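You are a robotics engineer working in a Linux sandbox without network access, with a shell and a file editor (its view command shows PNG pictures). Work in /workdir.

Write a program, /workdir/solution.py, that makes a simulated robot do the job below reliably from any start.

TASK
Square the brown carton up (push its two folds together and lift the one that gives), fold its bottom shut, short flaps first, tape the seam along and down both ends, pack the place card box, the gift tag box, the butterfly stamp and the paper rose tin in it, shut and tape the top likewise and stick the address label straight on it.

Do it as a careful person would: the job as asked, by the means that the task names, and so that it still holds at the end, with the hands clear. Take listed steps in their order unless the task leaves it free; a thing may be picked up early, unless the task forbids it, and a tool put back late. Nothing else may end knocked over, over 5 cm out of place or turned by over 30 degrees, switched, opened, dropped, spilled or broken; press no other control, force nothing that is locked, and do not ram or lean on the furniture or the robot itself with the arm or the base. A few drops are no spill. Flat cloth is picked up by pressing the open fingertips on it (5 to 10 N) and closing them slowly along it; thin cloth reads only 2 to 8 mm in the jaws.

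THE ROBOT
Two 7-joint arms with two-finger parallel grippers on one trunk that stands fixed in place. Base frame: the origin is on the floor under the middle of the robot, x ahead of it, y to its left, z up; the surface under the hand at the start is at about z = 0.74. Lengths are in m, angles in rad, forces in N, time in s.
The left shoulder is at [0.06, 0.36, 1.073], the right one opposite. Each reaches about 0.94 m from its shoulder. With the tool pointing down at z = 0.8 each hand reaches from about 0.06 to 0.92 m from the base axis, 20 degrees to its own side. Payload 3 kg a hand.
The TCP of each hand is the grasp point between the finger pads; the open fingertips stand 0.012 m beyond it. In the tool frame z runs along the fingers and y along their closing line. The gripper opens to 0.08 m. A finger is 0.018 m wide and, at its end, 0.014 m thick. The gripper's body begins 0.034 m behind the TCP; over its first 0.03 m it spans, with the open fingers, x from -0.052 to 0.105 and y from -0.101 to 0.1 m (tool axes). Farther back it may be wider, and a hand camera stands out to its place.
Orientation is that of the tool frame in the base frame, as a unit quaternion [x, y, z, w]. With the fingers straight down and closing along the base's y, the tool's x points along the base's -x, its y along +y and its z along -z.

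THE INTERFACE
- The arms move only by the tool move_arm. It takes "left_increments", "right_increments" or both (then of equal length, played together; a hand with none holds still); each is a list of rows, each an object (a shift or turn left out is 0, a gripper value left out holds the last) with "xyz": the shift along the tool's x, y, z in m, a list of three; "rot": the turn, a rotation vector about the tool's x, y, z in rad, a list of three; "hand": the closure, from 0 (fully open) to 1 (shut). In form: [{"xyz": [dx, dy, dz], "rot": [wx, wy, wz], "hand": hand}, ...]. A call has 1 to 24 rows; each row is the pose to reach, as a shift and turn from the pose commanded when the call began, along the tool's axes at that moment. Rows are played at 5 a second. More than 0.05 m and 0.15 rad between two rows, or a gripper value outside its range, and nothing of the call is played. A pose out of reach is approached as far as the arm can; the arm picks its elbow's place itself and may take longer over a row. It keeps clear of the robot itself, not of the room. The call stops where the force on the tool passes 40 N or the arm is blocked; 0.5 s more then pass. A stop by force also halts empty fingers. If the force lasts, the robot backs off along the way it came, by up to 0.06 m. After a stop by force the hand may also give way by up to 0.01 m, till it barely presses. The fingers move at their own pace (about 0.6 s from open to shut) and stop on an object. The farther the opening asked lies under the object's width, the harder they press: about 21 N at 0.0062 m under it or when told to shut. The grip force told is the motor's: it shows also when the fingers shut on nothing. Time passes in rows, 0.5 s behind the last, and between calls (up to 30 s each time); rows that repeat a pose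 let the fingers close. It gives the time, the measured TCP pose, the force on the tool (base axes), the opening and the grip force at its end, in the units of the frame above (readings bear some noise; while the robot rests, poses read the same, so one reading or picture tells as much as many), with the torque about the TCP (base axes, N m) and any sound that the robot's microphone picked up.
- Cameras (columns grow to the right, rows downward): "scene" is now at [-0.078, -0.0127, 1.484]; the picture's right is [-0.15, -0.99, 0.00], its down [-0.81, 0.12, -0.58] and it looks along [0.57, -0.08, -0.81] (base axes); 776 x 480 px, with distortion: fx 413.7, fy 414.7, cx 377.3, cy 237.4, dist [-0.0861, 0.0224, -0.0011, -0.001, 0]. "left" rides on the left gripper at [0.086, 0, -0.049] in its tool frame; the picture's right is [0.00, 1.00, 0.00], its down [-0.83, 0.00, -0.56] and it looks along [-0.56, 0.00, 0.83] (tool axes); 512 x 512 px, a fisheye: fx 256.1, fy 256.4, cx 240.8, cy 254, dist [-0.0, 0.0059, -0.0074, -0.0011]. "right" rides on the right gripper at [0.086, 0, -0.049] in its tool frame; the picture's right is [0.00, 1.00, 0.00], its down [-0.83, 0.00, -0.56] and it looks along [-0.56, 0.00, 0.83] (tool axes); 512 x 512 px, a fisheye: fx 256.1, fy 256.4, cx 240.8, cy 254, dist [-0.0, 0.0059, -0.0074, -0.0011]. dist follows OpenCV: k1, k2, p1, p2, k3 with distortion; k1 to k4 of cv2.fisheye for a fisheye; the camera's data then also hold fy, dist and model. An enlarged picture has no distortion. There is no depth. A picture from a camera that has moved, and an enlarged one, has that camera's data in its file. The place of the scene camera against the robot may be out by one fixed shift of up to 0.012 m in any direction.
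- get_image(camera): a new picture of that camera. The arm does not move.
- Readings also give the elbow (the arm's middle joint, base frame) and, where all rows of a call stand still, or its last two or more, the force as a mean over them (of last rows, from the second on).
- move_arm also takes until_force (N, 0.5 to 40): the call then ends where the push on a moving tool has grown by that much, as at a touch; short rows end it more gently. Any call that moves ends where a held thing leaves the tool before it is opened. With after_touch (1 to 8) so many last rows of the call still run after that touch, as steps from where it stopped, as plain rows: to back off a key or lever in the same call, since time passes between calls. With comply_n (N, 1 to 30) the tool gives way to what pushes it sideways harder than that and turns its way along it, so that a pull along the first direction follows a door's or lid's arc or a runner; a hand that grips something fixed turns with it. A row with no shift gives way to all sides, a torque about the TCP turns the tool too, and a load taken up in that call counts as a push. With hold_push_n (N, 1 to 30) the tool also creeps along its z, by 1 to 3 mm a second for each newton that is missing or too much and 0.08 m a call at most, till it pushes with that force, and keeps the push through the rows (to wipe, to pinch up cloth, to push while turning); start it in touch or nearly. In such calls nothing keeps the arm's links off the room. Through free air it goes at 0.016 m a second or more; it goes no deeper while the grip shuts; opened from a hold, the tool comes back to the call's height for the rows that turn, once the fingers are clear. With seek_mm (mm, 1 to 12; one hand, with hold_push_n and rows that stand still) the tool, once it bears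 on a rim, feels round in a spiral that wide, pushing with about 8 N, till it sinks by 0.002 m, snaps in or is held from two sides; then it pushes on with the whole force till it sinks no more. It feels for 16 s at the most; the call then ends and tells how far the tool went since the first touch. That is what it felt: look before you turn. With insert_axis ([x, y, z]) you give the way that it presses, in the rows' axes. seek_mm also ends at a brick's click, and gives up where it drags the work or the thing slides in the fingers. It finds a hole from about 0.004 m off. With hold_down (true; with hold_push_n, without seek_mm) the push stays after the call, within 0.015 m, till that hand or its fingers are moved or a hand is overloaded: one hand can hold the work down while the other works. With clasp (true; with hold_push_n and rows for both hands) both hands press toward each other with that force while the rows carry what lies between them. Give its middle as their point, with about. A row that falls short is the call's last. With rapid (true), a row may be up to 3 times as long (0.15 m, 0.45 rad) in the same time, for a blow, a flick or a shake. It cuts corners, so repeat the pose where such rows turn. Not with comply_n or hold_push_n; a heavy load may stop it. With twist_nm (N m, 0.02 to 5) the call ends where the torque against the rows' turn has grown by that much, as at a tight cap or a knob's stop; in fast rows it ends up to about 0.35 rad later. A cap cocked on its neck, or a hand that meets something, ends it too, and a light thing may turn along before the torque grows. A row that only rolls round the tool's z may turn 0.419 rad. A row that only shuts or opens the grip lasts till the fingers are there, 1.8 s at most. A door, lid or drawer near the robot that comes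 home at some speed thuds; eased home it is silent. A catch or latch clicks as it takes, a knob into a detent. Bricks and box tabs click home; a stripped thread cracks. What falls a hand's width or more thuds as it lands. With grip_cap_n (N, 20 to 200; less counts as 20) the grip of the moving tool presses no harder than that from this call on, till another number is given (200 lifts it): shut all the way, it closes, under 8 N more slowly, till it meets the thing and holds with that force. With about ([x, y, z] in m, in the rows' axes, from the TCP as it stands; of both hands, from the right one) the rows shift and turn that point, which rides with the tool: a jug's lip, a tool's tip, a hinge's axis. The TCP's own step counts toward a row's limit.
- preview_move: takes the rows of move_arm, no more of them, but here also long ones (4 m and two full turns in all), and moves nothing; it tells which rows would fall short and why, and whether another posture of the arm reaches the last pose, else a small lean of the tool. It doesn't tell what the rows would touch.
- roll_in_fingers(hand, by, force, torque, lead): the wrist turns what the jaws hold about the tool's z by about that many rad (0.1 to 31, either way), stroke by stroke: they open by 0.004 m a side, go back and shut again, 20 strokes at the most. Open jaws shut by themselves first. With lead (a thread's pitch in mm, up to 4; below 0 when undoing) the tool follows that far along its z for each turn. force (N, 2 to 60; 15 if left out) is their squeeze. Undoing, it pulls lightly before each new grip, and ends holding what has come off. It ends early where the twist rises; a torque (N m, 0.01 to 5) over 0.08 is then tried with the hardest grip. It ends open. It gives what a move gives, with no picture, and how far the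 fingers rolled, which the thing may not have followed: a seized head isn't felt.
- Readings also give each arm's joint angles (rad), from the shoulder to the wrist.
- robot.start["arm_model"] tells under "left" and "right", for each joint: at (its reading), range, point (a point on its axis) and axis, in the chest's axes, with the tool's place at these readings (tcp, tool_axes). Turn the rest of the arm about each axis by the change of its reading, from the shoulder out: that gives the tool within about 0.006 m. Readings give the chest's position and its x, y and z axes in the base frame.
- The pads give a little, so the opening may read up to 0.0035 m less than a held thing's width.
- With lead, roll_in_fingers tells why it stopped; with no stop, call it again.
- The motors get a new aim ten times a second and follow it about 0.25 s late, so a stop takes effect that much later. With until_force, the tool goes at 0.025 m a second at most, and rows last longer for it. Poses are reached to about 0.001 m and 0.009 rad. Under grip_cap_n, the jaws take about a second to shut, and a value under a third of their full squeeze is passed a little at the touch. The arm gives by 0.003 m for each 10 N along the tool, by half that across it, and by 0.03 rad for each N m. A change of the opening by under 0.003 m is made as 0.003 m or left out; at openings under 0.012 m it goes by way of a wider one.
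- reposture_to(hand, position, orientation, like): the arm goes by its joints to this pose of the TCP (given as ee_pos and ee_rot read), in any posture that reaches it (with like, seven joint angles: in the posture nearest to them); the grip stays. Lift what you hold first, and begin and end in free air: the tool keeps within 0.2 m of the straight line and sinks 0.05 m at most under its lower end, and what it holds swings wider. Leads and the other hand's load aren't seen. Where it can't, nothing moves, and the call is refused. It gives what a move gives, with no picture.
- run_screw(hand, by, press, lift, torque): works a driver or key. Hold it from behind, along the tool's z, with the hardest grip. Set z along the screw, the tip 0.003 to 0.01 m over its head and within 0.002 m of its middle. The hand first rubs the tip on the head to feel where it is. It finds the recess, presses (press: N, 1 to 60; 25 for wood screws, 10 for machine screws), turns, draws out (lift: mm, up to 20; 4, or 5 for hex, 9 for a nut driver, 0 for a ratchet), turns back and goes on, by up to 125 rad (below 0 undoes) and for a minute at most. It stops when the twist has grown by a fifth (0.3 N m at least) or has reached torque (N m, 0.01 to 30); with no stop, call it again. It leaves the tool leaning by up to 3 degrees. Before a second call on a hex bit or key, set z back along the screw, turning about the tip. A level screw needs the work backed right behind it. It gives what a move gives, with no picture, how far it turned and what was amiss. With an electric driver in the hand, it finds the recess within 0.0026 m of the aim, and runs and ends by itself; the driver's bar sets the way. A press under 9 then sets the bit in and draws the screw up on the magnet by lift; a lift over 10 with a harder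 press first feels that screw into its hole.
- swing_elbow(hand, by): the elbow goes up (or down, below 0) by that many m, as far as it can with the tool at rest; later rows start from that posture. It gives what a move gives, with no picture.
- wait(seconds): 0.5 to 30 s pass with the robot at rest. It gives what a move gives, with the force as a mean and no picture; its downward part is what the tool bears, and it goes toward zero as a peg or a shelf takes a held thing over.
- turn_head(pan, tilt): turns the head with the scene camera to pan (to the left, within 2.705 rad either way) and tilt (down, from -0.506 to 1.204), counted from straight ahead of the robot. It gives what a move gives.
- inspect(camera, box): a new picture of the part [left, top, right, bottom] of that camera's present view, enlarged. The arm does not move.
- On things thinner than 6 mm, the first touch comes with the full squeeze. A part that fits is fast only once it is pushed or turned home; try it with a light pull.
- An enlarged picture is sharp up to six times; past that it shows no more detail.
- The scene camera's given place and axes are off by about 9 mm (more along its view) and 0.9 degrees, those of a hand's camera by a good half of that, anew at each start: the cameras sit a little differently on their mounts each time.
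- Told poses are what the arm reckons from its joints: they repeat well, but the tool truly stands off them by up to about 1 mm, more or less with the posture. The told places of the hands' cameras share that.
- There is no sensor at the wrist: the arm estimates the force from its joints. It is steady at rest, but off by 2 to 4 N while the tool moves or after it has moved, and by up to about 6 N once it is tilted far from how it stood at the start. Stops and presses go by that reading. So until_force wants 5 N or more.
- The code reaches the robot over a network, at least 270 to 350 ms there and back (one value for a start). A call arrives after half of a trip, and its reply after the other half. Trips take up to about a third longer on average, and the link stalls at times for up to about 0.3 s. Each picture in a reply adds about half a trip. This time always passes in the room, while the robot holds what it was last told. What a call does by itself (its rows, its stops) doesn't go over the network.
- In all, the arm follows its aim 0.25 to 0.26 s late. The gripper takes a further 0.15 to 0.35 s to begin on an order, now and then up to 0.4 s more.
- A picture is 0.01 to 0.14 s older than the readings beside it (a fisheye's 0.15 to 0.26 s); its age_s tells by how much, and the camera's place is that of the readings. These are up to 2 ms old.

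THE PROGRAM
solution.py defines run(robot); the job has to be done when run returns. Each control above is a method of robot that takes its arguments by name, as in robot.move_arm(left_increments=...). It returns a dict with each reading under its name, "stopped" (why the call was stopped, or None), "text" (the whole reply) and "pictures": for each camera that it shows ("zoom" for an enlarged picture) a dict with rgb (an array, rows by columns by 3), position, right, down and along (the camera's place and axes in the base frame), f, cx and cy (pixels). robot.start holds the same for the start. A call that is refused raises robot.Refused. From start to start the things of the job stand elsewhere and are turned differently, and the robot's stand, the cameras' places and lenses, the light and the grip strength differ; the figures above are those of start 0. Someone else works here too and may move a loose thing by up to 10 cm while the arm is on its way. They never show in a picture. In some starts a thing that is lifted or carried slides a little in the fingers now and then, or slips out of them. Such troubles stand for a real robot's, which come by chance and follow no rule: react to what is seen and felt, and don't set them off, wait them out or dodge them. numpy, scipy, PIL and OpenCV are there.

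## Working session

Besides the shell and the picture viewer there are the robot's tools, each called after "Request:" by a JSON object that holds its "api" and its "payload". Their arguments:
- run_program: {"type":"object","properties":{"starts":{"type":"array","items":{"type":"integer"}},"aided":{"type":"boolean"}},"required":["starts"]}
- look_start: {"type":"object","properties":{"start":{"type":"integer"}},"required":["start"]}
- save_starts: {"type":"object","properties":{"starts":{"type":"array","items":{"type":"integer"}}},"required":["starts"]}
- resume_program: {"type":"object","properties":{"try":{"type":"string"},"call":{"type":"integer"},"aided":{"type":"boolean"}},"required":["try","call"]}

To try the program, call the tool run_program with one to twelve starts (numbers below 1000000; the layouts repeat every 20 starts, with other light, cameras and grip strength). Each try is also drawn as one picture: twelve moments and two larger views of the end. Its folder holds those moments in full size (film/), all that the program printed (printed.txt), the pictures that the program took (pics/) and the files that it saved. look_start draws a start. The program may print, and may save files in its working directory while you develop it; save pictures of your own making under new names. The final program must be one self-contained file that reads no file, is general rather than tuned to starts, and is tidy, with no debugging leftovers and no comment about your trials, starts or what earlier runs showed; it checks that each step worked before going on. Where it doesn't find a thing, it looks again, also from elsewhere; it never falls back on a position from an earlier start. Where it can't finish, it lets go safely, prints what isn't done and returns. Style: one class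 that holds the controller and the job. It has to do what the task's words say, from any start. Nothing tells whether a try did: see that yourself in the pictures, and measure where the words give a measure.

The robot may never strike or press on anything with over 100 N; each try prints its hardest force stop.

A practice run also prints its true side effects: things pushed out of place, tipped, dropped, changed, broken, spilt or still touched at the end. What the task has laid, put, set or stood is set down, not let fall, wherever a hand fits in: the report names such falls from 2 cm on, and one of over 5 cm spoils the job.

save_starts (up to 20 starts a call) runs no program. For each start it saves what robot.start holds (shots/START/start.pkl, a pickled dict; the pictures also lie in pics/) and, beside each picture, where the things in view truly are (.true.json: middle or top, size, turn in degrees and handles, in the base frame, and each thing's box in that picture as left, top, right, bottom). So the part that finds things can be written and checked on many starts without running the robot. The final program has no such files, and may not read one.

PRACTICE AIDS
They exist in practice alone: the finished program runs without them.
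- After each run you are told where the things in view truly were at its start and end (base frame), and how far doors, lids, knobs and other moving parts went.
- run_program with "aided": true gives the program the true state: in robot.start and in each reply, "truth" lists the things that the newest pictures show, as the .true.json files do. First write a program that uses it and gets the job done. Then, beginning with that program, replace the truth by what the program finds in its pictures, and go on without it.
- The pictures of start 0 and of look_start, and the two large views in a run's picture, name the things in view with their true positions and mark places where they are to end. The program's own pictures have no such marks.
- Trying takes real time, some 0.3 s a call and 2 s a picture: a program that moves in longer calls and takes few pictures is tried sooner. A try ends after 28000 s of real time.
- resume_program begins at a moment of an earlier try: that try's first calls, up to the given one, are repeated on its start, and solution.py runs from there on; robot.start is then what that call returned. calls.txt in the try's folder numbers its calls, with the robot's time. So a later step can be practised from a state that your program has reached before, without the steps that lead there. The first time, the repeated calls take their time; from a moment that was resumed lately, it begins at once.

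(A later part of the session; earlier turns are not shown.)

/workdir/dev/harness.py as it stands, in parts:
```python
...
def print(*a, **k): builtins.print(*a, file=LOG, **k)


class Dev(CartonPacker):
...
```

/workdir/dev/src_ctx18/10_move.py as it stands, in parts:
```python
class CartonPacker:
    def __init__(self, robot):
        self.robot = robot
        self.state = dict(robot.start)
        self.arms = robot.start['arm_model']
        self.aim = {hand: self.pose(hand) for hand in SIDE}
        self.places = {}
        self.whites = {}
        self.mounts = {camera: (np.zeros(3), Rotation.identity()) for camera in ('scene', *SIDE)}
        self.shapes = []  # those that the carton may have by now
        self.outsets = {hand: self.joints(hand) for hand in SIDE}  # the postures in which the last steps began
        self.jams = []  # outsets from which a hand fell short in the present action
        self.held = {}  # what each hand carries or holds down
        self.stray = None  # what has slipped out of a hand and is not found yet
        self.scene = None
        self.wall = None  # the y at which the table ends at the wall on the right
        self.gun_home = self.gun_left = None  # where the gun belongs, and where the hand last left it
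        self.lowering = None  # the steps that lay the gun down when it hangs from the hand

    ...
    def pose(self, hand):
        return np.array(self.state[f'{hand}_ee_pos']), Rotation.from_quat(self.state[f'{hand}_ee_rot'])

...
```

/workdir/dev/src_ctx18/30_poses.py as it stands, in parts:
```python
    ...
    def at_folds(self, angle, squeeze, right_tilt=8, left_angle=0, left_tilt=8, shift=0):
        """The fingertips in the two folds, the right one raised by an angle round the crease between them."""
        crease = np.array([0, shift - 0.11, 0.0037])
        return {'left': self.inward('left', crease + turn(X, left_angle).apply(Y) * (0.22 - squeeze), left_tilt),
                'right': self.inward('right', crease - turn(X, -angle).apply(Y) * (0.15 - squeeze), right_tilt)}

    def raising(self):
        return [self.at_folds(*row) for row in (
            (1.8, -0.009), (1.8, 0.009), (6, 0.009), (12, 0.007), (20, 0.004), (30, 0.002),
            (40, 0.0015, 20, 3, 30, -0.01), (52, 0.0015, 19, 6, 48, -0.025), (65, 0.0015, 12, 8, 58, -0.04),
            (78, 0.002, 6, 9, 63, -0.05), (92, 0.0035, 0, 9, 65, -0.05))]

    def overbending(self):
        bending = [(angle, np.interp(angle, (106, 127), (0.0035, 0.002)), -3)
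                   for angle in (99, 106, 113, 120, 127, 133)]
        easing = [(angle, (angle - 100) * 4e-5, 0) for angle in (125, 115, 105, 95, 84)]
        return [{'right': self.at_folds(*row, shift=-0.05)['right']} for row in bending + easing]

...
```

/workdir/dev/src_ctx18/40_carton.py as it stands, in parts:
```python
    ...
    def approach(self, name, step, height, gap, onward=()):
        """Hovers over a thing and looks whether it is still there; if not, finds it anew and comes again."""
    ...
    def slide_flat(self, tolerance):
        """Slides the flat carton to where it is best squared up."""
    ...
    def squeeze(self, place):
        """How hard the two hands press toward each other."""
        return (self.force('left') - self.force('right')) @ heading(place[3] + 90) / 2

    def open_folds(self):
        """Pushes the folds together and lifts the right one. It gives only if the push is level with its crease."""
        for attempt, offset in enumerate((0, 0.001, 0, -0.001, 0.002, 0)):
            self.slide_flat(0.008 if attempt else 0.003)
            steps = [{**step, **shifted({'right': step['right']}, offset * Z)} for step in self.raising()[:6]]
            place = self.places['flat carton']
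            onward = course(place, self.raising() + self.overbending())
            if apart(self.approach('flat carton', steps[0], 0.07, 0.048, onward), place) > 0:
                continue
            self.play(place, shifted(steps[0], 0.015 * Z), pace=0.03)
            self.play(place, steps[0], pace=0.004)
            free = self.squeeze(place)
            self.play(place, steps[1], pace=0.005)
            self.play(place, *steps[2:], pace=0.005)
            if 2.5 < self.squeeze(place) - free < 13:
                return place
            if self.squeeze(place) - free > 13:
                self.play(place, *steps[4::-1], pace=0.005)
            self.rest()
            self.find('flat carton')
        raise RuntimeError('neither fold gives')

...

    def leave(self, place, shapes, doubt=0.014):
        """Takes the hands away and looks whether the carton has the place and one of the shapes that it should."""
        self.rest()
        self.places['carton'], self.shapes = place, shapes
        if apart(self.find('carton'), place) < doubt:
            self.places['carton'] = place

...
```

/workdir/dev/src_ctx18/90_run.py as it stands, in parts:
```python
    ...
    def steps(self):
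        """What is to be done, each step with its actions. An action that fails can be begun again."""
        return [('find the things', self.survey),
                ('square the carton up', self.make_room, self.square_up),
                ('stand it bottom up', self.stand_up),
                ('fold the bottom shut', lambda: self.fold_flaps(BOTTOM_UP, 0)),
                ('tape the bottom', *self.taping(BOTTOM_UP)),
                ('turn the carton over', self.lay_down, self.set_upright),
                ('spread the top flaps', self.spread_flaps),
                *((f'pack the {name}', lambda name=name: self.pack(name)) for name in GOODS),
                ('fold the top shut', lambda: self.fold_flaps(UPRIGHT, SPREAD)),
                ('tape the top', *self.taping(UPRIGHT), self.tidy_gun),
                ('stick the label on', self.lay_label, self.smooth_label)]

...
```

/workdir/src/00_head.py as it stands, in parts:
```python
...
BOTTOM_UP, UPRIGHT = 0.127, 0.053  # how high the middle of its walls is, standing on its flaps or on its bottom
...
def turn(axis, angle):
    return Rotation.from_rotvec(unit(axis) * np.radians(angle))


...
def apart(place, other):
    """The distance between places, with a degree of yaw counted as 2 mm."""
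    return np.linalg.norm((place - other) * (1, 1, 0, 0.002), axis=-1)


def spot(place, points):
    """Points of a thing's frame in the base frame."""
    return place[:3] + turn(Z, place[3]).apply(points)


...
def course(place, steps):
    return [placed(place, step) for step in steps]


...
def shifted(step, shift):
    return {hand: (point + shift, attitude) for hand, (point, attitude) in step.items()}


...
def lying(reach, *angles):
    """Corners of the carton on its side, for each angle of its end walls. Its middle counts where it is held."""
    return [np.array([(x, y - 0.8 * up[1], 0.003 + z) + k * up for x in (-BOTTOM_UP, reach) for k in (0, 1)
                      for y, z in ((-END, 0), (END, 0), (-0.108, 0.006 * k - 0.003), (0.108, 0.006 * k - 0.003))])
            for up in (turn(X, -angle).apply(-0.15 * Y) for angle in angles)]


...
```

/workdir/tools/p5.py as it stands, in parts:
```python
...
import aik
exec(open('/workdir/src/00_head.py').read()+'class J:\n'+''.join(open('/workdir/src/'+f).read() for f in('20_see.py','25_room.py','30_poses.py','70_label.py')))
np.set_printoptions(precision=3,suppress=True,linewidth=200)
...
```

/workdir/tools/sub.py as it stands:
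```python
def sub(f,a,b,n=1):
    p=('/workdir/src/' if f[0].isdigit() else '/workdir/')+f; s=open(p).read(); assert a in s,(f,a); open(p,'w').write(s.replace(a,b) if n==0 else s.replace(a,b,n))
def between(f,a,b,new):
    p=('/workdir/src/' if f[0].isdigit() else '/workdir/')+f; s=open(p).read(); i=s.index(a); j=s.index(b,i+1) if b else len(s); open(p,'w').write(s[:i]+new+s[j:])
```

```bash
cd /workdir; grep -n "del \|\.pop(" src/*.py | cut -c1-170; cat src/22_find.py
```

```text
src/10_move.py:90:                del self.held[hand]
src/22_find.py:103:            del self.places[self.stray]  # it slipped over the carton and has dropped in
src/40_carton.py:111:        del self.places['flat carton']
src/50_tape.py:129:        del self.held['right']
src/50_tape.py:213:        del self.held['left']
src/60_pack.py:48:        self.grip('left', GOODS[self.held.pop('left')][1] + 0.012)
src/60_pack.py:58:            del self.places[name]
src/70_label.py:27:                del self.held[hand]
src/70_label.py:37:        del self.held[hand]
src/90_run.py:66:            steps.pop(0)
    def look(self, camera, near=None):
        """A picture with its camera's place put right; the scene camera's is enlarged if a place is given."""
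        if near is None:
            picture = dict(self.call('get_image', camera=camera)['pictures'][camera])
        else:
            columns, rows = self.project(self.scene, near[:3] + 0.1 * Z)
            height, width = self.scene['rgb'].shape[:2]
            left, top = int(np.clip(columns - 150, 0, width - 300)), int(np.clip(rows - 110, 0, height - 220))
            box = [left, top, left + 300, top + 220]
            picture = dict(self.call('inspect', camera=camera, box=box)['pictures']['zoom'])
        shift, spin = self.mounts[camera]
        picture['position'] = picture['position'] + (self.pose(camera)[1].apply(shift) if camera in SIDE else shift)
        picture.update({axis: spin.apply(picture[axis]) for axis in AXES})
        if camera not in self.whites:
            self.whites[camera] = self.white_of(picture)
        picture['white'] = self.whites[camera]
        if camera == 'scene' and near is None:
            self.scene = picture
        return picture

    def silhouette(self, picture, corners):
        """The outline that the carton shows in a picture if it has these corners."""
        place, rows = self.places['carton'], []
        eye = turn(Z, -place[3]).apply(picture['position'] - place[:3])
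        pixels = np.float32(self.project(picture, spot(place, corners)).T)
        ring = corners[cv2.convexHull(pixels, returnPoints=False).ravel()]
        for start, end in zip(ring, np.roll(ring, -1, axis=0)):
            normal = unit(np.cross(end - start, start - eye))
            normal *= np.sign(normal @ (start - corners.mean(0)))
            count = int(np.linalg.norm(end - start) / 0.012)
            rows += [[*point, *normal, 0] for point in np.linspace(start, end, count + 2)[1:-1]]
        return 'brown', np.array(rows)

    def see(self, name, picture, reach=0.12, shown=1.0):
        """Finds a thing near where it was, else within reach of there. Tells whether it shows.

        shown is the share of it that is expected to be in view."""
        turned, least = SEARCH[name]
        looks = [self.silhouette(picture, shape) for shape in self.shapes] if name == 'carton' else [LOOKS[name]]

        def near(place):
            return max((self.fit(picture, look, place, (0.015, 0.015, 0, min(turned, 8)), 0.005) for look in looks),
                       key=lambda fitted: fitted[1])

        place, score = near(self.places[name])
        if score < 0.65 or apart(place, self.places[name]) > 0.014:
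            look = looks[len(looks) // 2]
            step = 0.005 + 0.045 * np.hypot(look[1][:, 0], look[1][:, 1]).max()
            other, better = near(self.fit(picture, look, self.places[name], (reach, reach, 0, turned), step)[0])
            if better > score + 0.03:
                place, score = other, better
        if score >= least * shown:
            self.places[name] = place
        return score >= least * shown

    def view(self, hand, name):
        """The step from which a hand's camera looks down on a thing."""
        middle = spot(self.places[name], LOOKS[name][1][:, :3].mean(0) if name in LOOKS else (0, 0, 0))
        return {hand: (np.array([max(middle[0] + 0.03, 0.42), middle[1], 0.94 if name in LOOKS else 1.1]), DOWN)}

    def find(self, name):
        """Finds a thing with the scene camera, and failing that with the hands drawn aside or from above."""
        if self.see(name, self.look('scene', self.places[name])):
            return self.places[name]
        self.rest()
        if not self.see(name, self.look('scene'), 0.2):
            hand = 'left' if self.places[name][1] > 0.05 else 'right'
            self.move(shifted(self.view(hand, name), 0.12 * Z))
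            shows = self.see(name, self.look(hand), 0.2)
            self.rest()
            if not shows:
                raise RuntimeError(f'the {name} is not to be seen')
        return self.places[name]

    def lie(self, picture, reach, step):
        """Finds the stray thing within reach, on the table or on the board. Tells which look fits, and how well."""
        fits = {name: self.fit(picture, LOOKS[name], self.places[self.stray],
                               (reach, reach, 0, 180 if self.stray == 'gun' else turned), step)
                for name, (turned, _) in SEARCH.items() if name.endswith(self.stray)}
        name = max(fits, key=lambda name: fits[name][1] + 0.15 * (name == 'gun'))  # its whole hub shows only then
        place = self.places[name] = self.places[self.stray] = fits[name][0]
        place[2] = TABLE + BULK['board'][0][4] * (self.on_board(place[None])[0] > 0)
        return name, fits[name][1]

    def fallen_gun(self):
        """Finds the fallen gun and topples it if it stands on its roll. Tells which way up it lies."""
        for _ in range(4):
            name, _ = self.lie(self.look('scene'), 0.3, 0.012)
            if self.room(self.beads(LOOKS[name][1]), self.find(name)[None], ['table edge'])[0] < -0.15:
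                raise RuntimeError('the gun has fallen off the table')
            if name != 'tipped gun':
                return name
            self.topple_gun()
        raise RuntimeError('the gun does not lie flat')

    def find_stray(self):
        """Finds what has slipped out of a hand and puts it right, so that it can be gripped again."""
        if self.stray == 'gun':
            self.right_gun(self.fallen_gun())
        elif self.shows_outside():
            self.lay_flat()
        elif self.room(UNDERFOOT, self.places[self.stray][None], ['open carton'])[0] < 0.01:
            del self.places[self.stray]  # it slipped over the carton and has dropped in
        else:
            raise RuntimeError(f'the {self.stray} is not to be seen')
        self.stray = None

    def calibrate_hand(self, hand, earlier):
        """Finds how a hand's camera sits on its mount from the open fingers' pads, which stay dark in two pictures."""
        picture, (point, attitude) = self.look(hand), self.pose(hand)
        picture['rgb'] = np.maximum(picture['rgb'], earlier['rgb'])
        picture.update({axis: attitude.inv().apply(picture[axis]) for axis in AXES},
                       position=attitude.inv().apply(picture['position'] - point))
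        place, score = self.fit(picture, LOOKS['finger pads'], np.zeros(4), (0.014, 0.011, 0.014, 0), 0.001)
        if score < 0.6:
            raise RuntimeError(f'the {hand} finger pads do not show')
        self.mounts[hand] = (self.mounts[hand][0] - place[:3], Rotation.identity())

    def calibrate_scene(self, names):
        """Shifts and turns the scene camera until it shows these things where the hands' cameras found them."""
        picture, true, shown = self.look('scene'), [], []
        for name in names:
            place, score = self.fit(picture, LOOKS[name], self.places[name], (0.04, 0.04, 0, 3), 0.005)
            if score >= SEARCH[name][1]:
                points = LOOKS[name][1][::4, :3] if name not in GOODS else [(0, 0, GOODS[name][2])] * 3
                true.append(spot(self.places[name], points))
                shown.append(self.project(picture, spot(place, points)))

        def misses(mount):
            moved = {**picture, **{axis: Rotation.from_rotvec(mount[3:]).apply(picture[axis]) for axis in AXES},
                     'position': picture['position'] + mount[:3]}
            return np.append(self.project(moved, np.vstack(true)) - np.hstack(shown), mount / 0.012)

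        mount = least_squares(misses, np.zeros(6), x_scale=0.01, loss='soft_l1').x
        self.mounts['scene'] = (mount[:3], Rotation.from_rotvec(mount[3:]))

    def sweep(self):
        """Finds all things in one picture of the scene, each where it belongs beside the flat carton."""
        picture, missing = self.look('scene'), []
        self.places['flat carton'] = np.array([0.5, 0.1, TABLE, 0])
        for name, beside, offset, reach in (
                ('flat carton', 'flat carton', (0, 0, 0), 0.3), ('gun', 'flat carton', (-0.05, -0.38, 0), 0.2),
                ('feeder', 'flat carton', (0, -0.56, 0), 0.22), ('board', 'flat carton', (0.07, 0.33, 0), 0.2),
                ('leaflet', 'flat carton', (0.24, -0.05, 0), 0.16), ('table edge', 'flat carton', (-0.17, 0, 0), 0.1),
                *((name, 'board', (0, 0, 0.006), 0.2) for name in GOODS)):
            self.places[name] = np.append(self.places[beside][:3] + offset, 0)
            if not self.see(name, picture, reach):
                missing.append(name)
        self.places['label'] = max((self.fit(picture, LOOKS['label'], self.places['feeder'] + (0, 0, 0, quarter),
                                             (0.02, 0.02, 0, 12), 0.005) for quarter in (-90, 0, 90)),
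                                   key=lambda found: found[1])[0]
        return missing

    def survey(self):
        """Finds all things from afar, measures them from close by and calibrates the cameras."""
        self.call('turn_head', pan=0.0, tilt=0.95)
        self.rest()
        missing = self.sweep()
        for name in missing:
            self.find(name)
        earlier = {hand: self.look(hand) for hand in SIDE}
        views = {**self.view('left', 'board'), **self.view('right', 'gun')}
        self.move({hand: (np.append(point[:2], 1.08), DOWN) for hand, (point, _) in views.items()}, views, gap=0.08)
        measured = []
        for hand, names in (('left', ('board', *GOODS)), ('right', ('gun', 'label'))):
            self.calibrate_hand(hand, earlier[hand])
            picture = self.look(hand)
            measured += [name for name in names if self.see(name, picture, 0.12)]
        self.move(shifted(views, 0.1 * Z), self.view('right', 'flat carton'))
        if self.see('flat carton', self.look('right')):
            measured.append('flat carton')
        self.rest()
        self.calibrate_scene(measured)
        picture = self.look('scene')
        for name in set(self.places) - set(measured):
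            self.see(name, picture, 0.04)
        self.places['feeder'] = self.places['label']
        beyond = (0.6, self.places['feeder'][1] - 0.42, TABLE, 0)
        self.wall = self.fit(picture, LOOKS['wall'], beyond, (0, 0.13, 0, 2), 0.005)[0][1]
        self.gun_home = self.gun_left = self.places['gun']
```

```bash
cd /workdir; cat src/60_pack.py; sed -n 1,45p src/70_label.py; grep -n -A12 "^def lying" src/00_head.py; grep -n "flat carton" src/00_head.py src/25_room.py src/50_tape.py | cut -c1-190
```

```text
    # ------------------------------------------------------------------ the goods

    def grasps(self, name, cartons):
        """The ways round in which a thing can be gripped, and their merits with the open carton at each of the places.

        What counts is room for the hand, reach, and little turning on the way to the carton."""
        (length, width, _), place, steps, merits = GOODS[name], self.places[name], [], []
        for yaw in range(0, 360, 180 if length > width else 90 if SEARCH[name][0] else 15):
            steps.append(placed(np.array([0, 0, 0, yaw]), self.at_goods(name)))
            step = placed(place, steps[-1])
            hand = self.swept([step, backed(step, 0.04)])
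            room = np.minimum(self.room_left('open carton', cartons, hand),
                              self.room(hand, np.zeros((1, 4)), ['leaflet']))
            stretch = max(np.linalg.norm(wrist('left', step['left'])) - 0.76, 0)
            merits.append(np.minimum(room, 0.02) - abs(wrap(place[3] + yaw - 165)) / 20000 - stretch)
        return steps, np.array(merits)

    def best_grasp(self, name):
        """The best way round as things lie now, when the fingers also have to get down between the goods."""
        steps, merits = self.grasps(name, self.places['carton'][None])
        place, others = self.places[name][None], self.around_carton() - {name, 'board'}
        rooms = [self.room_to_grip(step, GOODS[name][1] + SPARE, place, others) for step in steps]
        return steps[np.argmax(merits + 3 * np.minimum(rooms, 0))]

    def overlook(self, name):
        """A picture from above a thing, in which the goods that are still to be packed are found anew."""
        self.hover(np.zeros(4), self.view('left', name), 0, 0.08)
        picture = self.look('left')
        for other in GOODS.keys() & self.places.keys() - {self.stray}:
            self.see(other, picture, shown=1.5)
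        return picture

    def take(self, name):
        """Grips a thing and lifts it. The more often that fails, the more room is made around it."""
        for failures in range(6):
            step, width = self.best_grasp(name), GOODS[name][1]
            if (self.grippable(name, step, width + SPARE * (1 + failures / 2), 'open carton')
                    and self.grasp(name, step, width, spare=SPARE)):
                self.held['left'] = name
                return self.shift(['left'], 0.04 * Z, pace=0.01)
            self.overlook(name)
        raise RuntimeError(f'the {name} could not be gripped')

    def set_down(self, step):
        """Lowers what the left hand carries until it stands, at about this step, and lets go."""
        self.move(shifted(step, 0.025 * Z), pace=0.015)
        self.move(shifted(step, -0.002 * Z), pace=0.002, until_force=6)
        self.grip('left', GOODS[self.held.pop('left')][1] + 0.012)
        self.shift(['left'], 0.03 * Z, pace=0.01)
        self.rise(['left'])

    def pack(self, name):
        if name in self.places:
            _, _, x, z = STOWAGE[name]
            stowed = placed(np.array([x, 0, z, 180]), self.at_goods(name))
            self.take(name)
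            self.set_down(placed(self.approach('carton', stowed, 0.2 - z, None), stowed))
            del self.places[name]

    def shows_outside(self):
        """Whether the stray thing shows on the table around where it slipped, from afar or from above."""
        slip, carton = self.places[self.stray], self.places['carton']
        for camera in ('scene', 'left'):
            if camera == 'left':
                beside = max((slip - carton)[:3] @ heading(carton[3] + 90), END + 0.03)
                self.hover(carton, {'left': (np.array([0.03, beside, 0.3]), DOWN)}, 0, 0.08)
            _, score = self.lie(self.look(camera), 0.25, 0.008)
            room = self.room(UNDERFOOT, self.places[self.stray][None], ['carton', 'leaflet', 'table edge'])[0]
            if score > 0.4 and room > 0:
                return True
            self.places[self.stray] = slip
        return False

    def topple(self, name, failures):
        """Grips a thing that stands on its edge, leans it past its balance to the side with more room, and lets go."""
        def leant(angle):
            pivot, spin = np.sign(angle) * width / 2 * Y, turn(X, -angle)
            return {'left': (pivot + spin.apply((height - 0.003) * Z - pivot) + 0.003 * Z, spin * attitude)}

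        (_, height, width), place = GOODS[self.stray], self.places[name]
        attitude = frame(-Z, -np.copysign(1, heading(place[3])[0]) * X)
        others = {*self.around_carton(), 'carton'} - {self.stray, 'board'}
        angle = max((-42, 42), key=lambda angle: self.room(self.swept([leant(angle)]), place[None], others)[0])
        if (self.grippable(name, leant(0), width + SPARE * (1 + failures), 'open carton')
                and self.grasp(name, leant(0), width, [placed(place, leant(angle))], SPARE, 0.02)):
            leaning_over = [leant(share * angle) for share in (0.25, 0.5, 0.75, 1)]
            self.play(self.places[name], *leaning_over, pace=0.004, until_force=12)
            self.grip('left', width + 0.025)
            self.move(backed({'left': self.aim['left']}, 0.05), pace=0.01)
        self.rest(['left'])

    def lay_flat(self):
        """Looks from above at the stray thing, and topples it if it has landed on its edge."""
        for failures in range(6):
            name, _ = self.lie(self.overlook(self.stray), 0.07, 0.006)
            if name == self.stray:
                return
            self.topple(name, failures)
        raise RuntimeError(f'the {self.stray} does not lie flat')

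    def put_back(self, name):
        place, step = self.places[name], self.best_grasp(name)
        self.hover(place, step, 0.06, None)
        self.set_down(placed(place, step))

    # ------------------------------------------------------------------ the label

    def make_way(self, hand):
        """Takes the right hand away from the feeder if the left one is to work there."""
        if hand == 'left':
            self.move({'right': (np.array([0.7, -0.5, 1.17]), DOWN)})

    def peel_label(self):
        """Slips a finger under the label's overhanging end, pinches it and draws it off the feeder."""
        for _ in range(4):
            place = self.places['label']
            near = np.linalg.norm(wrist('left', placed(place, self.at_label('left', -0.054, 0))['left'])) < 0.675
            hand = 'left' if near else 'right'
            steps = [self.at_label(hand, *row) for row in (
                (-0.054, -0.004), (-0.036, -0.004), (-0.036, 0.014), (-0.048, 0.032), (-0.048, 0.1))]
            self.make_way(hand)
            if self.sight('label', steps[0], 0.05, 0.032, course(place, steps)):
                place = self.places['label']
                self.play(place, *steps[:2], pace=0.01)
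                self.play(place, steps[2], pace=0.003, gap=0.012)
                self.grip(hand, 0)
                self.play(place, *steps[3:], pace=0.005)
                self.held[hand] = 'label'
                self.rise([hand])
                if not self.see('label', self.look('scene', place), 0.03):
                    return hand
                del self.held[hand]
        raise RuntimeError('the label could not be peeled off')

    def laying(self, hand):
        """The steps that set the label's free end down and then lower the rest."""
        return [self.at_label(hand, 0.059 - 0.0855 * np.cos(angle), 0.013 + 0.0855 * np.sin(angle))
                for angle in np.radians((55, 40, 25, 12, 4))]

    def release_label(self, hand, place):
        """Opens the upper finger and draws the lower one out from under the label."""
        del self.held[hand]
        self.shift([hand], self.aim[hand][1].apply(-0.005 * Y), gap=0.01, pace=0.002, dwell=2)
        self.shift([hand], -0.03 * heading(place[3]), pace=0.002)
        self.shift([hand], 0.05 * Z - 0.02 * heading(place[3]), pace=0.02)

    def lay_label(self):
        """Lays the label on the carton. It clings to the finger, so the other hand holds it down meanwhile."""
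        hand = next(iter(self.held), None) or self.peel_label()
        other, place = OTHER[hand], LABEL_PLACE * (1, 1, 1, -SIDE[hand])
148:def lying(reach, *angles):
149-    """Corners of the carton on its side, for each angle of its end walls. Its middle counts where it is held."""
150-    return [np.array([(x, y - 0.8 * up[1], 0.003 + z) + k * up for x in (-BOTTOM_UP, reach) for k in (0, 1)
151-                      for y, z in ((-END, 0), (END, 0), (-0.108, 0.006 * k - 0.003), (0.108, 0.006 * k - 0.003))])
152-            for up in (turn(X, -angle).apply(-0.15 * Y) for angle in angles)]
153-
154-
155-def standing(mid, fold, short_flaps=False):
156-    """Corners of the standing carton for each shear that it may have.
157-
158-    Its long flaps are folded in by an angle, and its short ones may still stand up."""
159-    rim = (0.0765 - 0.075 * np.sin(np.radians(fold)), 0.108, mid + 0.051 + 0.075 * np.cos(np.radians(fold)))
160-    corners = [rim] + [(x, y, z) for x, y in ((FLANK, 0.108), (0.073, END)) for z in (0.002, mid + 0.05)]
src/00_head.py:189:    'flat carton': ('brown', np.vstack([
src/00_head.py:222:SEARCH = {'flat carton': (40, 0.3), 'carton': (30, 0.38), 'gun': (35, 0.45), 'upturned gun': (35, 0.35),
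src/00_head.py:267:    'flat carton': [(-0.127, 0.127, -0.26, 0.11, 0.012)],
src/25_room.py:14:        return (BULK.keys() & self.places.keys()) - {'flat carton', 'carton', 'site', 'table edge'}
```

```bash
cd /workdir; python3 - <<'E'
exec(open('/workdir/tools/sub.py').read())
between('40_carton.py', '    def open_folds(self):', '    def leave(self', '''    def reach_folds(self):
        """Brings the fingertips down beside the two folds of the flat carton, and tells its place."""
        for attempt in range(4):
            self.slide_flat(0.008 if attempt else 0.003)
            place, steps = self.places['flat carton'], self.raising(self.gape)
            onward = course(place, steps + self.overbending())
            if apart(self.approach('flat carton', steps[0], 0.07, 0.048, onward), place) == 0:
                self.play(place, shifted(steps[0], 0.015 * Z), pace=0.03)
                self.play(place, steps[0], pace=0.004)
                return place
        raise RuntimeError('the flat carton does not stay in one place')

    def open_folds(self, place):
        """Pushes the folds together and lifts the right one, lower each time until the fingertips catch its crease."""
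        free = self.squeeze(place)
        for gape in np.arange(self.gape, 1, -0.3):
            steps = self.raising(gape)
            self.play(place, steps[1], pace=0.005)
            self.play(place, *steps[2:4], pace=0.005)
            if self.squeeze(place) - free > 7:
                self.gape = 11
                self.play(place, *steps[4:6], pace=0.005)
                if self.squeeze(place) - free < 13:
                    return
                self.play(place, *steps[4::-1], pace=0.005)
                break
            again = shifted({'right': self.raising(gape - 0.3)[0]['right']}, -0.007 * Y)
            self.play(place, shifted(again, 0.02 * Z), again, pace=0.01)
        raise RuntimeError('the right fold does not give')

    def square_up(self):
        """Opens the flat carton and bends its walls on past upright, as the card springs back."""
        place, steps = self.reach_folds(), self.raising()
        self.open_folds(place)
        self.play(place, *steps[6:8], pace=0.01)
        before, down_the_wall = self.pose('right')[0], (turn(Z, place[3]) * turn(X, -52)).apply(Y)
        self.shift(['right'], 0.004 * down_the_wall, pace=0.002)
        if (self.pose('right')[0] - before) @ down_the_wall > 0.002:
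            raise RuntimeError('the fingertips have slipped off the edge of the wall')
        self.play(place, *steps[8:], pace=0.01)
        left = {'left': steps[-1]['left']}
        self.play(place, shifted(left, (0, 0.02, 0.002)), pace=0.004)
        self.play(place, shifted(left, (0, 0.04, 0.04)), shifted(left, (0, 0.1, 0.2)))
        self.play(place, *self.overbending()[:6], pace=0.01)
        self.play(place, *self.overbending()[6:], pace=0.01)
        self.shift(['right'], 0.02 * Z, pace=0.006)
        self.shift(['right'], 0.1 * Z - 0.05 * Y, roughly=True)
        self.places['carton'] = np.append(spot(place, (0, -0.08, 0)), place[3])

    def check_square(self):
        self.leave(self.places['carton'], lying(BOTTOM_UP, 87, 83, 79, 75), 0)

''')
sub('30_poses.py', '''    def raising(self):
        return [self.at_folds(*row) for row in (
            (1.8, -0.009), (1.8, 0.009), (6, 0.009), (12, 0.007), (20, 0.004), (30, 0.002),
''', '''    def raising(self, gape=2):
        """The steps that open a flat carton which already gapes by an angle."""
        return [self.at_folds(*row) for row in (
            (gape, -0.009), (gape, 0.009), (gape + 4, 0.009), (gape + 10, 0.007), (gape / 2 + 19, 0.004), (30, 0.002),
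''')
sub('90_run.py', "self.make_room, self.square_up)", "self.make_room, self.square_up, self.check_square)")
sub('10_move.py', "        self.shapes = []  # those", "        self.gape = 2.5  # the most that the flat carton stands open, in degrees; more once it has been bent\n        self.shapes = []  # those")
E
grep -n "def sub\|def between" -A8 tools/sub.py | head -30; grep -n "places.keys()\|in self.places\|set(self.places)" src/*.py | cut -c1-160
cat > dev/x43.py <<'E'
_play = Dev.play
def play(self, place, *steps, **k):
    r = _play(self, place, *steps, **k)
    f = sys._getframe(1)
    if f.f_code.co_name == 'open_folds' and len(steps) == 2 and 'left' in steps[0]:
        print('  gape %.1f q %.1f' % (f.f_locals['gape'], self.squeeze(place) - f.f_locals['free']))
    return r
Dev.play = play
_shift = Dev.shift
def shift(self, hands, by, **k):
    r = _shift(self, hands, by, **k)
    f = sys._getframe(1)
    if f.f_code.co_name == 'square_up' and k.get('pace') == 0.002:
        print('  SEAT moved %.1f' % ((self.pose('right')[0] - f.f_locals['before']) @ f.f_locals['down_the_wall'] * 1e3))
        Dev.seats = getattr(Dev, 'seats', 0) + 1
        if Dev.seats <= FORCE_FAIL: raise RuntimeError('injected')
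    return r
Dev.shift = shift
FORCE_FAIL = 1
def EXTRA(s): pass
E
python3 tools/build.py 0 2 -x dev/x43.py
```

```text
1:def sub(f,a,b,n=1):
2-    p=('/workdir/src/' if f[0].isdigit() else '/workdir/')+f; s=open(p).read(); assert a in s,(f,a); open(p,'w').write(s.replace(a,b) if n==0 else s.replace(a,b,n))
3:def between(f,a,b,new):
4-    p=('/workdir/src/' if f[0].isdigit() else '/workdir/')+f; s=open(p).read(); i=s.index(a); j=s.index(b,i+1) if b else len(s); open(p,'w').write(s[:i]+new+s[j:])
src/22_find.py:175:        for name in set(self.places) - set(measured):
src/25_room.py:14:        return (BULK.keys() & self.places.keys()) - {'flat carton', 'carton', 'site', 'table edge'}
src/60_pack.py:29:        for other in GOODS.keys() & self.places.keys() - {self.stray}:
src/60_pack.py:53:        if name in self.places:
```

Request:
{"api": "run_program", "payload": {"starts": [247,258,249,236], "aided": true}}

```text
start 247: the program ran to its end; ended at 439 s after 196 calls; force stops 0; side effects: none; picture: runs/123_start247/film.png
truly, at the start (base frame, m): brown carton middle [0.51, 0.07, 0.742], turned -90.0 degrees; place card box middle [0.523, 0.368, 0.762], turned 101.0 degrees; brown carton inside top [0.465, 0.07, 0.818], turned -90.0 degrees; gift tag box middle [0.502, 0.46, 0.76], turned 101.0 degrees; butterfly stamp middle [0.653, 0.393, 0.759], turned 106.0 degrees; paper rose tin middle [0.635, 0.486, 0.762], turned 101.0 degrees; address label middle [0.544, -0.435, 0.815], turned -90.0 degrees; carton leaflet middle [0.83, -0.02, 0.873], turned -90.0 degrees; order board middle [0.575, 0.426, 0.743], turned 101.0 degrees; brown carton back top flap middle [0.599, -0.08, 0.751], turned to 0.0 degrees (shut 90.0, open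 0.0); brown carton back wall middle [0.51, -0.08, 0.751], turned to 178.0 degrees (shut 90.0, open 0.0); red parcel tape gun middle [0.53, -0.29, 0.769], turned 0.0 degrees; brown carton front top flap middle [0.599, 0.07, 0.742], turned to 0.0 degrees (shut 90.0, open 0.0); brown carton left top flap middle [0.595, 0.105, 0.748], turned to 0.0 degrees (shut 90.0, open 0.0); brown carton back bottom flap middle [0.421, -0.08, 0.751], turned to 0.0 degrees (shut 90.0, open 0.0); brown carton left wall middle [0.51, 0.105, 0.748], turned to 2.0 degrees (shut 90.0, open 0.0)
truly, at the end (base frame, m): brown carton middle [0.502, 0.102, 0.742], turned -91.0 degrees; place card box middle [0.523, 0.368, 0.762], turned 101.0 degrees; brown carton inside top [0.458, 0.103, 0.818], turned -91.0 degrees; gift tag box middle [0.502, 0.46, 0.76], turned 101.0 degrees; butterfly stamp middle [0.653, 0.393, 0.759], turned 106.0 degrees; paper rose tin middle [0.635, 0.486, 0.762], turned 101.0 degrees; address label middle [0.544, -0.435, 0.815], turned -90.0 degrees; label feeder middle [0.57, -0.435, 0.777], turned -90.0 degrees; red parcel tape gun middle [0.53, -0.29, 0.769], turned 0.0 degrees; order board middle [0.575, 0.426, 0.743], turned 101.0 degrees; brown carton left top flap middle [0.588, 0.143, 0.775], turned to 0.4 degrees (shut 90.0, open 0.0); brown carton left wall middle [0.503, 0.144, 0.776], turned to 23.7 degrees (shut 90.0, open 0.0); brown carton left bottom flap middle [0.418, 0.146, 0.775], turned to 0.5 degrees (shut 90.0, open 0.0); brown carton right top flap middle [0.584, -0.078, 0.773], turned to 0.8 degrees (shut 90.0, open 0.0)
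truly, parts that move: brown carton back top flap turns from 90 (shut) to 0 (open) degrees: 0 at the start, -0.4 to 0 on the way, -0.3 at the end; brown carton back wall turns from 90 (shut) to 0 (open) degrees: 178 at the start, 117.3 to 178 on the way, 156.3 at the end; brown carton front top flap turns from 90 (shut) to 0 (open) degrees: 0 at the start, 0 to 0.1 on the way, 0 at the end; brown carton left top flap turns from 90 (shut) to 0 (open) degrees: 0 at the start, 0 to 0.5 on the way, 0.4 at the end; brown carton back bottom flap turns from 90 (shut) to 0 (open) degrees: 0 at the start, 0 to 0 on the way, 0 at the end; brown carton left wall turns from 90 (shut) to 0 (open) degrees: 2 at the start, 2 to 62.7 on the way, 23.7 at the end; brown carton right top flap turns from 90 (shut) to 0 (open) degrees: -0 at the start, -0 to 0.8 on the way, 0.8 at the end; brown carton right wall turns from 90 (shut) to 0 (open) degrees: 2 at the start, 2 to 2 on the way, 2 at the end

start 258: the program ran to its end; ended at 407 s after 186 calls; force stops 0; side effects: none; picture: runs/123_start258/film.png
truly, at the start (base frame, m): brown carton middle [0.452, 0.01, 0.742], turned -79.0 degrees; place card box middle [0.463, 0.24, 0.762], turned 148.0 degrees; brown carton inside top [0.408, 0.001, 0.818], turned -79.0 degrees; gift tag box middle [0.381, 0.287, 0.76], turned 148.0 degrees; butterfly stamp middle [0.533, 0.352, 0.759], turned 153.0 degrees; paper rose tin middle [0.453, 0.402, 0.762], turned 148.0 degrees; address label middle [0.501, -0.527, 0.815], turned -70.0 degrees; brown carton back wall middle [0.48, -0.137, 0.751], turned to 178.0 degrees (shut 90.0, open 0.0); brown carton back top flap middle [0.567, -0.12, 0.751], turned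 to 0.0 degrees (shut 90.0, open 0.0); brown carton back bottom flap middle [0.393, -0.154, 0.751], turned to 0.0 degrees (shut 90.0, open 0.0); brown carton left wall middle [0.445, 0.044, 0.748], turned to 2.0 degrees (shut 90.0, open 0.0); brown carton front top flap middle [0.539, 0.027, 0.742], turned to 0.0 degrees (shut 90.0, open 0.0); brown carton left top flap middle [0.528, 0.06, 0.748], turned to 0.0 degrees (shut 90.0, open 0.0); brown carton front bottom flap middle [0.364, -0.007, 0.742], turned to 0.0 degrees (shut 90.0, open 0.0); brown carton left bottom flap middle [0.362, 0.028, 0.748], turned to 0.0 degrees (shut 90.0, open 0.0); order board middle [0.456, 0.318, 0.743], turned 148.0 degrees
truly, at the end (base frame, m): brown carton middle [0.42, -0.053, 0.742], turned -89.0 degrees; place card box middle [0.463, 0.24, 0.762], turned 148.0 degrees; gift tag box middle [0.381, 0.287, 0.76], turned 148.0 degrees; butterfly stamp middle [0.533, 0.352, 0.759], turned 153.0 degrees; paper rose tin middle [0.453, 0.402, 0.762], turned 148.0 degrees; address label middle [0.501, -0.527, 0.815], turned -70.0 degrees; red parcel tape gun middle [0.568, -0.329, 0.769], turned 1.0 degrees; label feeder middle [0.526, -0.518, 0.777], turned -70.0 degrees; brown carton right top flap middle [0.507, -0.182, 0.816], turned to 0.1 degrees (shut 90.0, open 0.0); order board middle [0.456, 0.318, 0.743], turned 148.0 degrees; brown carton back top flap middle [0.509, -0.088, 0.891], turned to 0.1 degrees (shut 90.0, open 0.0); brown carton right wall middle [0.422, -0.183, 0.816], turned to 75.6 degrees (shut 90.0, open 0.0); brown carton back wall middle [0.42, -0.09, 0.891], turned to 104.4 degrees (shut 90.0, open 0.0); brown carton right bottom flap middle [0.337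, -0.185, 0.816], turned to -0.0 degrees (shut 90.0, open 0.0)
truly, parts that move: brown carton back wall turns from 90 (shut) to 0 (open) degrees: 178 at the start, 45.4 to 178 on the way, 104.4 at the end; brown carton back top flap turns from 90 (shut) to 0 (open) degrees: 0 at the start, 0 to 0.1 on the way, 0.1 at the end; brown carton back bottom flap turns from 90 (shut) to 0 (open) degrees: 0 at the start, 0 to 0.1 on the way, 0.1 at the end; brown carton left wall turns from 90 (shut) to 0 (open) degrees: 2 at the start, 2 to 134.6 on the way, 75.6 at the end; brown carton front top flap turns from 90 (shut) to 0 (open) degrees: 0 at the start, 0 to 1.1 on the way, 0.1 at the end; brown carton left top flap turns from 90 (shut) to 0 (open) degrees: 0 at the start, -0.9 to 0.2 on the way, 0.2 at the end; brown carton front bottom flap turns from 90 (shut) to 0 (open) degrees: 0 at the start, 0 to 1.1 on the way, 0.9 at the end; brown carton left bottom flap turns from 90 (shut) to 0 (open) degrees: 0 at the start, -0.9 to 0 on the way, -0.8 at the end

start 249: the program ran to its end; ended at 401 s after 175 calls; force stops 0; side effects: none; picture: runs/123_start249/film.png
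truly, at the start (base frame, m): brown carton middle [0.539, 0.087, 0.742], turned -99.0 degrees; place card box middle [0.575, 0.316, 0.762], turned 173.0 degrees; brown carton inside top [0.495, 0.094, 0.818], turned -99.0 degrees; gift tag box middle [0.481, 0.324, 0.76], turned 173.0 degrees; butterfly stamp middle [0.591, 0.447, 0.759], turned 178.0 degrees; paper rose tin middle [0.497, 0.458, 0.762], turned 173.0 degrees; address label middle [0.521, -0.459, 0.815], turned -68.0 degrees; brown carton back wall middle [0.515, -0.061, 0.751], turned to 178.0 degrees (shut 90.0, open 0.0); brown carton back bottom flap middle [0.427, -0.047, 0.751], turned to 0.0 degrees (shut 90.0, open 0.0); order board middle [0.536, 0.383, 0.743], turned 173.0 degrees; brown carton back top flap middle [0.603, -0.075, 0.751], turned to 0.0 degrees (shut 90.0, open 0.0); brown carton front bottom flap middle [0.451, 0.101, 0.742], turned to 0.0 degrees (shut 90.0, open 0.0); brown carton left wall middle [0.545, 0.121, 0.748], turned to 2.0 degrees (shut 90.0, open 0.0); brown carton left bottom flap middle [0.461, 0.135, 0.748], turned to 0.0 degrees (shut 90.0, open 0.0); red parcel tape gun middle [0.536, -0.279, 0.769], turned 3.0 degrees; brown carton front top flap middle [0.627, 0.073, 0.742], turned to 0.0 degrees (shut 90.0, open 0.0)
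truly, at the end (base frame, m): brown carton middle [0.429, 0.042, 0.742], turned -89.0 degrees; place card box middle [0.575, 0.316, 0.762], turned 173.0 degrees; gift tag box middle [0.481, 0.324, 0.76], turned 173.0 degrees; butterfly stamp middle [0.591, 0.447, 0.759], turned 178.0 degrees; paper rose tin middle [0.497, 0.458, 0.762], turned 173.0 degrees; address label middle [0.521, -0.459, 0.815], turned -68.0 degrees; label feeder middle [0.545, -0.449, 0.777], turned -68.0 degrees; red parcel tape gun middle [0.536, -0.279, 0.769], turned 3.0 degrees; order board middle [0.536, 0.383, 0.743], turned 173.0 degrees; brown carton left top flap middle [0.512, 0.135, 0.816], turned to 0.0 degrees (shut 90.0, open 0.0); brown carton left wall middle [0.427, 0.134, 0.816], turned to 74.4 degrees (shut 90.0, open 0.0); brown carton right top flap middle [0.516, -0.088, 0.815], turned to 0.1 degrees (shut 90.0, open 0.0); carton leaflet middle [0.795, 0.107, 0.873], turned -99.0 degrees; brown carton right wall middle [0.431, -0.09, 0.815], turned to 74.4 degrees (shut 90.0, open 0.0); brown carton back top flap middle [0.519, 0.004, 0.89], turned to 0.1 degrees (shut 90.0, open 0.0)
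truly, parts that move: brown carton back wall turns from 90 (shut) to 0 (open) degrees: 178 at the start, 46 to 178 on the way, 105.6 at the end; brown carton back bottom flap turns from 90 (shut) to 0 (open) degrees: 0 at the start, 0 to 0.2 on the way, 0.2 at the end; brown carton back top flap turns from 90 (shut) to 0 (open) degrees: 0 at the start, 0 to 0.1 on the way, 0.1 at the end; brown carton front bottom flap turns from 90 (shut) to 0 (open) degrees: 0 at the start, 0 to 0.9 on the way, 0.6 at the end; brown carton left wall turns from 90 (shut) to 0 (open) degrees: 2 at the start, 2 to 134 on the way, 74.4 at the end; brown carton left bottom flap turns from 90 (shut) to 0 (open) degrees: 0 at the start, -0.3 to 0 on the way, -0.3 at the end; brown carton front top flap turns from 90 (shut) to 0 (open) degrees: 0 at the start, 0 to 0.4 on the way, 0.3 at the end; brown carton left top flap turns from 90 (shut) to 0 (open) degrees: 0 at the start, 0 to 0.2 on the way, 0 at the end

start 236: the program ran to its end; ended at 391 s after 178 calls; force stops 0; side effects: none; picture: runs/123_start236/film.png
truly, at the start (base frame, m): brown carton middle [0.51, 0.17, 0.742], turned -90.0 degrees; place card box middle [0.686, 0.567, 0.762], turned -45.0 degrees; brown carton inside top [0.465, 0.17, 0.818], turned -90.0 degrees; gift tag box middle [0.755, 0.503, 0.76], turned -45.0 degrees; butterfly stamp middle [0.593, 0.473, 0.759], turned -40.0 degrees; paper rose tin middle [0.66, 0.407, 0.762], turned -45.0 degrees; address label middle [0.544, -0.335, 0.815], turned -90.0 degrees; brown carton back wall middle [0.51, 0.02, 0.751], turned to 178.0 degrees (shut 90.0, open 0.0); brown carton back bottom flap middle [0.421, 0.02, 0.751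], turned to 0.0 degrees (shut 90.0, open 0.0); brown carton right bottom flap middle [0.425, -0.015, 0.744], turned to -0.0 degrees (shut 90.0, open 0.0); brown carton back top flap middle [0.599, 0.02, 0.751], turned to 0.0 degrees (shut 90.0, open 0.0); brown carton front bottom flap middle [0.421, 0.17, 0.742], turned to 0.0 degrees (shut 90.0, open 0.0); brown carton left wall middle [0.51, 0.205, 0.748], turned to 2.0 degrees (shut 90.0, open 0.0); brown carton left bottom flap middle [0.425, 0.205, 0.748], turned to 0.0 degrees (shut 90.0, open 0.0); brown carton front top flap middle [0.599, 0.17, 0.742], turned to 0.0 degrees (shut 90.0, open 0.0); brown carton left top flap middle [0.595, 0.205, 0.748], turned to 0.0 degrees (shut 90.0, open 0.0)
truly, at the end (base frame, m): brown carton middle [0.493, 0.155, 0.742], turned -94.0 degrees; place card box middle [0.686, 0.567, 0.762], turned -45.0 degrees; gift tag box middle [0.755, 0.503, 0.76], turned -45.0 degrees; butterfly stamp middle [0.593, 0.473, 0.759], turned -40.0 degrees; paper rose tin middle [0.66, 0.407, 0.762], turned -45.0 degrees; address label middle [0.544, -0.335, 0.815], turned -90.0 degrees; brown carton left top flap middle [0.584, 0.239, 0.816], turned to 0.3 degrees (shut 90.0, open 0.0); label feeder middle [0.57, -0.335, 0.777], turned -90.0 degrees; brown carton left wall middle [0.5, 0.246, 0.816], turned to 74.1 degrees (shut 90.0, open 0.0); brown carton back top flap middle [0.578, 0.108, 0.889], turned to 0.4 degrees (shut 90.0, open 0.0); brown carton left bottom flap middle [0.415, 0.252, 0.816], turned to 0.3 degrees (shut 90.0, open 0.0); order board middle [0.676, 0.49, 0.743], turned -45.0 degrees; brown carton back wall middle [0.49, 0.114, 0.89], turned to 105.9 degrees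 (shut 90.0, open 0.0); red parcel tape gun middle [0.53, -0.19, 0.769], turned 0.0 degrees; brown carton back bottom flap middle [0.401, 0.121, 0.89], turned to 0.3 degrees (shut 90.0, open 0.0); brown carton front top flap middle [0.581, 0.148, 0.742], turned to 0.0 degrees (shut 90.0, open 0.0)
truly, parts that move: brown carton back wall turns from 90 (shut) to 0 (open) degrees: 178 at the start, 46.4 to 178 on the way, 105.9 at the end; brown carton back bottom flap turns from 90 (shut) to 0 (open) degrees: 0 at the start, 0 to 0.3 on the way, 0.3 at the end; brown carton right bottom flap turns from 90 (shut) to 0 (open) degrees: -0 at the start, -0 to 0.1 on the way, 0.1 at the end; brown carton back top flap turns from 90 (shut) to 0 (open) degrees: 0 at the start, 0 to 0.5 on the way, 0.4 at the end; brown carton front bottom flap turns from 90 (shut) to 0 (open) degrees: 0 at the start, 0 to 0.2 on the way, 0.2 at the end; brown carton left wall turns from 90 (shut) to 0 (open) degrees: 2 at the start, 2 to 133.6 on the way, 74.1 at the end; brown carton left bottom flap turns from 90 (shut) to 0 (open) degrees: 0 at the start, 0 to 0.4 on the way, 0.3 at the end; brown carton front top flap turns from 90 (shut) to 0 (open) degrees: 0 at the start, 0 to 0.1 on the way, 0 at the end
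```

```bash
cd /workdir; for r in runs/123_*; do echo $r; grep -E "gape|SEAT|^==|FAIL|Trouble|STOP" $r/log.txt | cut -c1-150 | tr '\n' ';' | sed 's/  gape//g'; echo; done
```

```text
runs/123_start236
== 1 find the things: call 20 t 32   wall -0.78; 2.5 q 19.8; 2.5 q 8.6;  SEAT moved 0.8;Trouble: injected.; 11.0 q -0.2; 10.7 q 0.5; 10.4 q 0.2; 10.1 q 0.5; 9.8 q -0.1; 9.5 q -0.8; 9.2 q 0.4; 8.9 q 0.6; 8.6 q 0.3; 8.3 q -0.2; 8.0 q 0.1; 7.7 q -0.3; 7.4 q -0.3; 7.1 q -0.7; 6.8 q -0.0; 6.5 q -0.7; 6.2 q -0.3; 5.9 q -0.4; 5.6 q 0.1; 5.3 q 0.8; 5.0 q 0.3; 4.7 q 0.1; 4.4 q 0.0; 4.1 q 0.5; 3.8 q 0.5; 3.5 q 0.0; 3.2 q 16.6; 3.2 q 4.8;  SEAT moved 0.9;== 2 square the carton up: call 178 t 390 [ 0.491  0.123  0.74  -4.524] rw74 carton -0.9 -11.0 -0.5;
runs/123_start247
== 1 find the things: call 19 t 32   wall -0.87; 2.5 q 17.8; 2.5 q 4.8;  SEAT moved 0.9;Trouble: injected.; 11.0 q 12.1; 11.0 q 0.5;  SEAT moved 3.9;Trouble: the fingertips have slipped off the edge of the wall.; 11.0 q 1.4; 10.7 q 0.5; 10.4 q 0.9; 10.1 q 1.1; 9.8 q 1.5; 9.5 q 0.4; 9.2 q 0.3; 8.9 q 0.9; 8.6 q 1.0; 8.3 q 0.7; 8.0 q 1.0; 7.7 q 0.7; 7.4 q -0.6; 7.1 q 0.6; 6.8 q 1.3; 6.5 q 0.5; 6.2 q 1.6; 5.9 q 0.1; 5.6 q 0.1; 5.3 q 0.1; 5.0 q 1.2; 4.7 q -0.3; 4.4 q -0.4; 4.1 q 1.2; 3.8 q 0.7; 3.5 q -0.2; 3.2 q 1.4; 2.9 q 0.1; 2.6 q -0.6; 2.3 q 1.0; 2.0 q 1.3; 1.7 q -0.9; 1.4 q -0.8; 1.1 q -0.3;Trouble: the right fold does not give.;FAILED at call 195 RuntimeError('gave up: square the carton up') [];
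runs/123_start249
== 1 find the things: call 19 t 30   wall -0.88; 2.5 q 20.4; 2.5 q 8.2;  SEAT moved 0.5;Trouble: injected.; 11.0 q -0.3; 10.7 q -0.7; 10.4 q -0.4; 10.1 q -1.7; 9.8 q -0.6; 9.5 q -0.9; 9.2 q -0.2; 8.9 q -0.5; 8.6 q -0.9; 8.3 q -1.5; 8.0 q -0.2; 7.7 q -0.6; 7.4 q -1.1; 7.1 q 0.1; 6.8 q -2.4; 6.5 q -1.2; 6.2 q -0.6; 5.9 q -1.4; 5.6 q 0.2; 5.3 q -0.3; 5.0 q -0.4; 4.7 q -1.2; 4.4 q -0.1; 4.1 q -0.6; 3.8 q -0.3; 3.5 q 17.2; 3.5 q 3.9;  SEAT moved 0.1;== 2 square the carton up: call 175 t 401 [ 0.428  0.012  0.74  -0.11 ] rw74 carton -1.7 -9.8 -1.1;
runs/123_start258
== 1 find the things: call 20 t 34   wall -0.92; 2.5 q 18.7; 2.5 q 6.3;  SEAT moved 0.5;Trouble: injected.; 11.0 q -0.8; 10.7 q 0.4; 10.4 q -0.4; 10.1 q -0.6; 9.8 q 0.3; 9.5 q 0.1; 9.2 q -0.2; 8.9 q 0.0; 8.6 q -0.0; 8.3 q -0.4; 8.0 q -0.2; 7.7 q -0.3; 7.4 q -0.0; 7.1 q -0.8; 6.8 q -0.3; 6.5 q -0.6; 6.2 q 0.0; 5.9 q -0.5; 5.6 q -0.2; 5.3 q -0.4; 5.0 q 0.3; 4.7 q 0.3; 4.4 q -0.6; 4.1 q -1.0; 3.8 q -0.6; 3.5 q 18.5; 3.5 q 4.9;  SEAT moved 0.4;== 2 square the carton up: call 186 t 406 [ 0.419 -0.085  0.74   0.138] rw75 carton -1.0 -13.7 -0.9;
```

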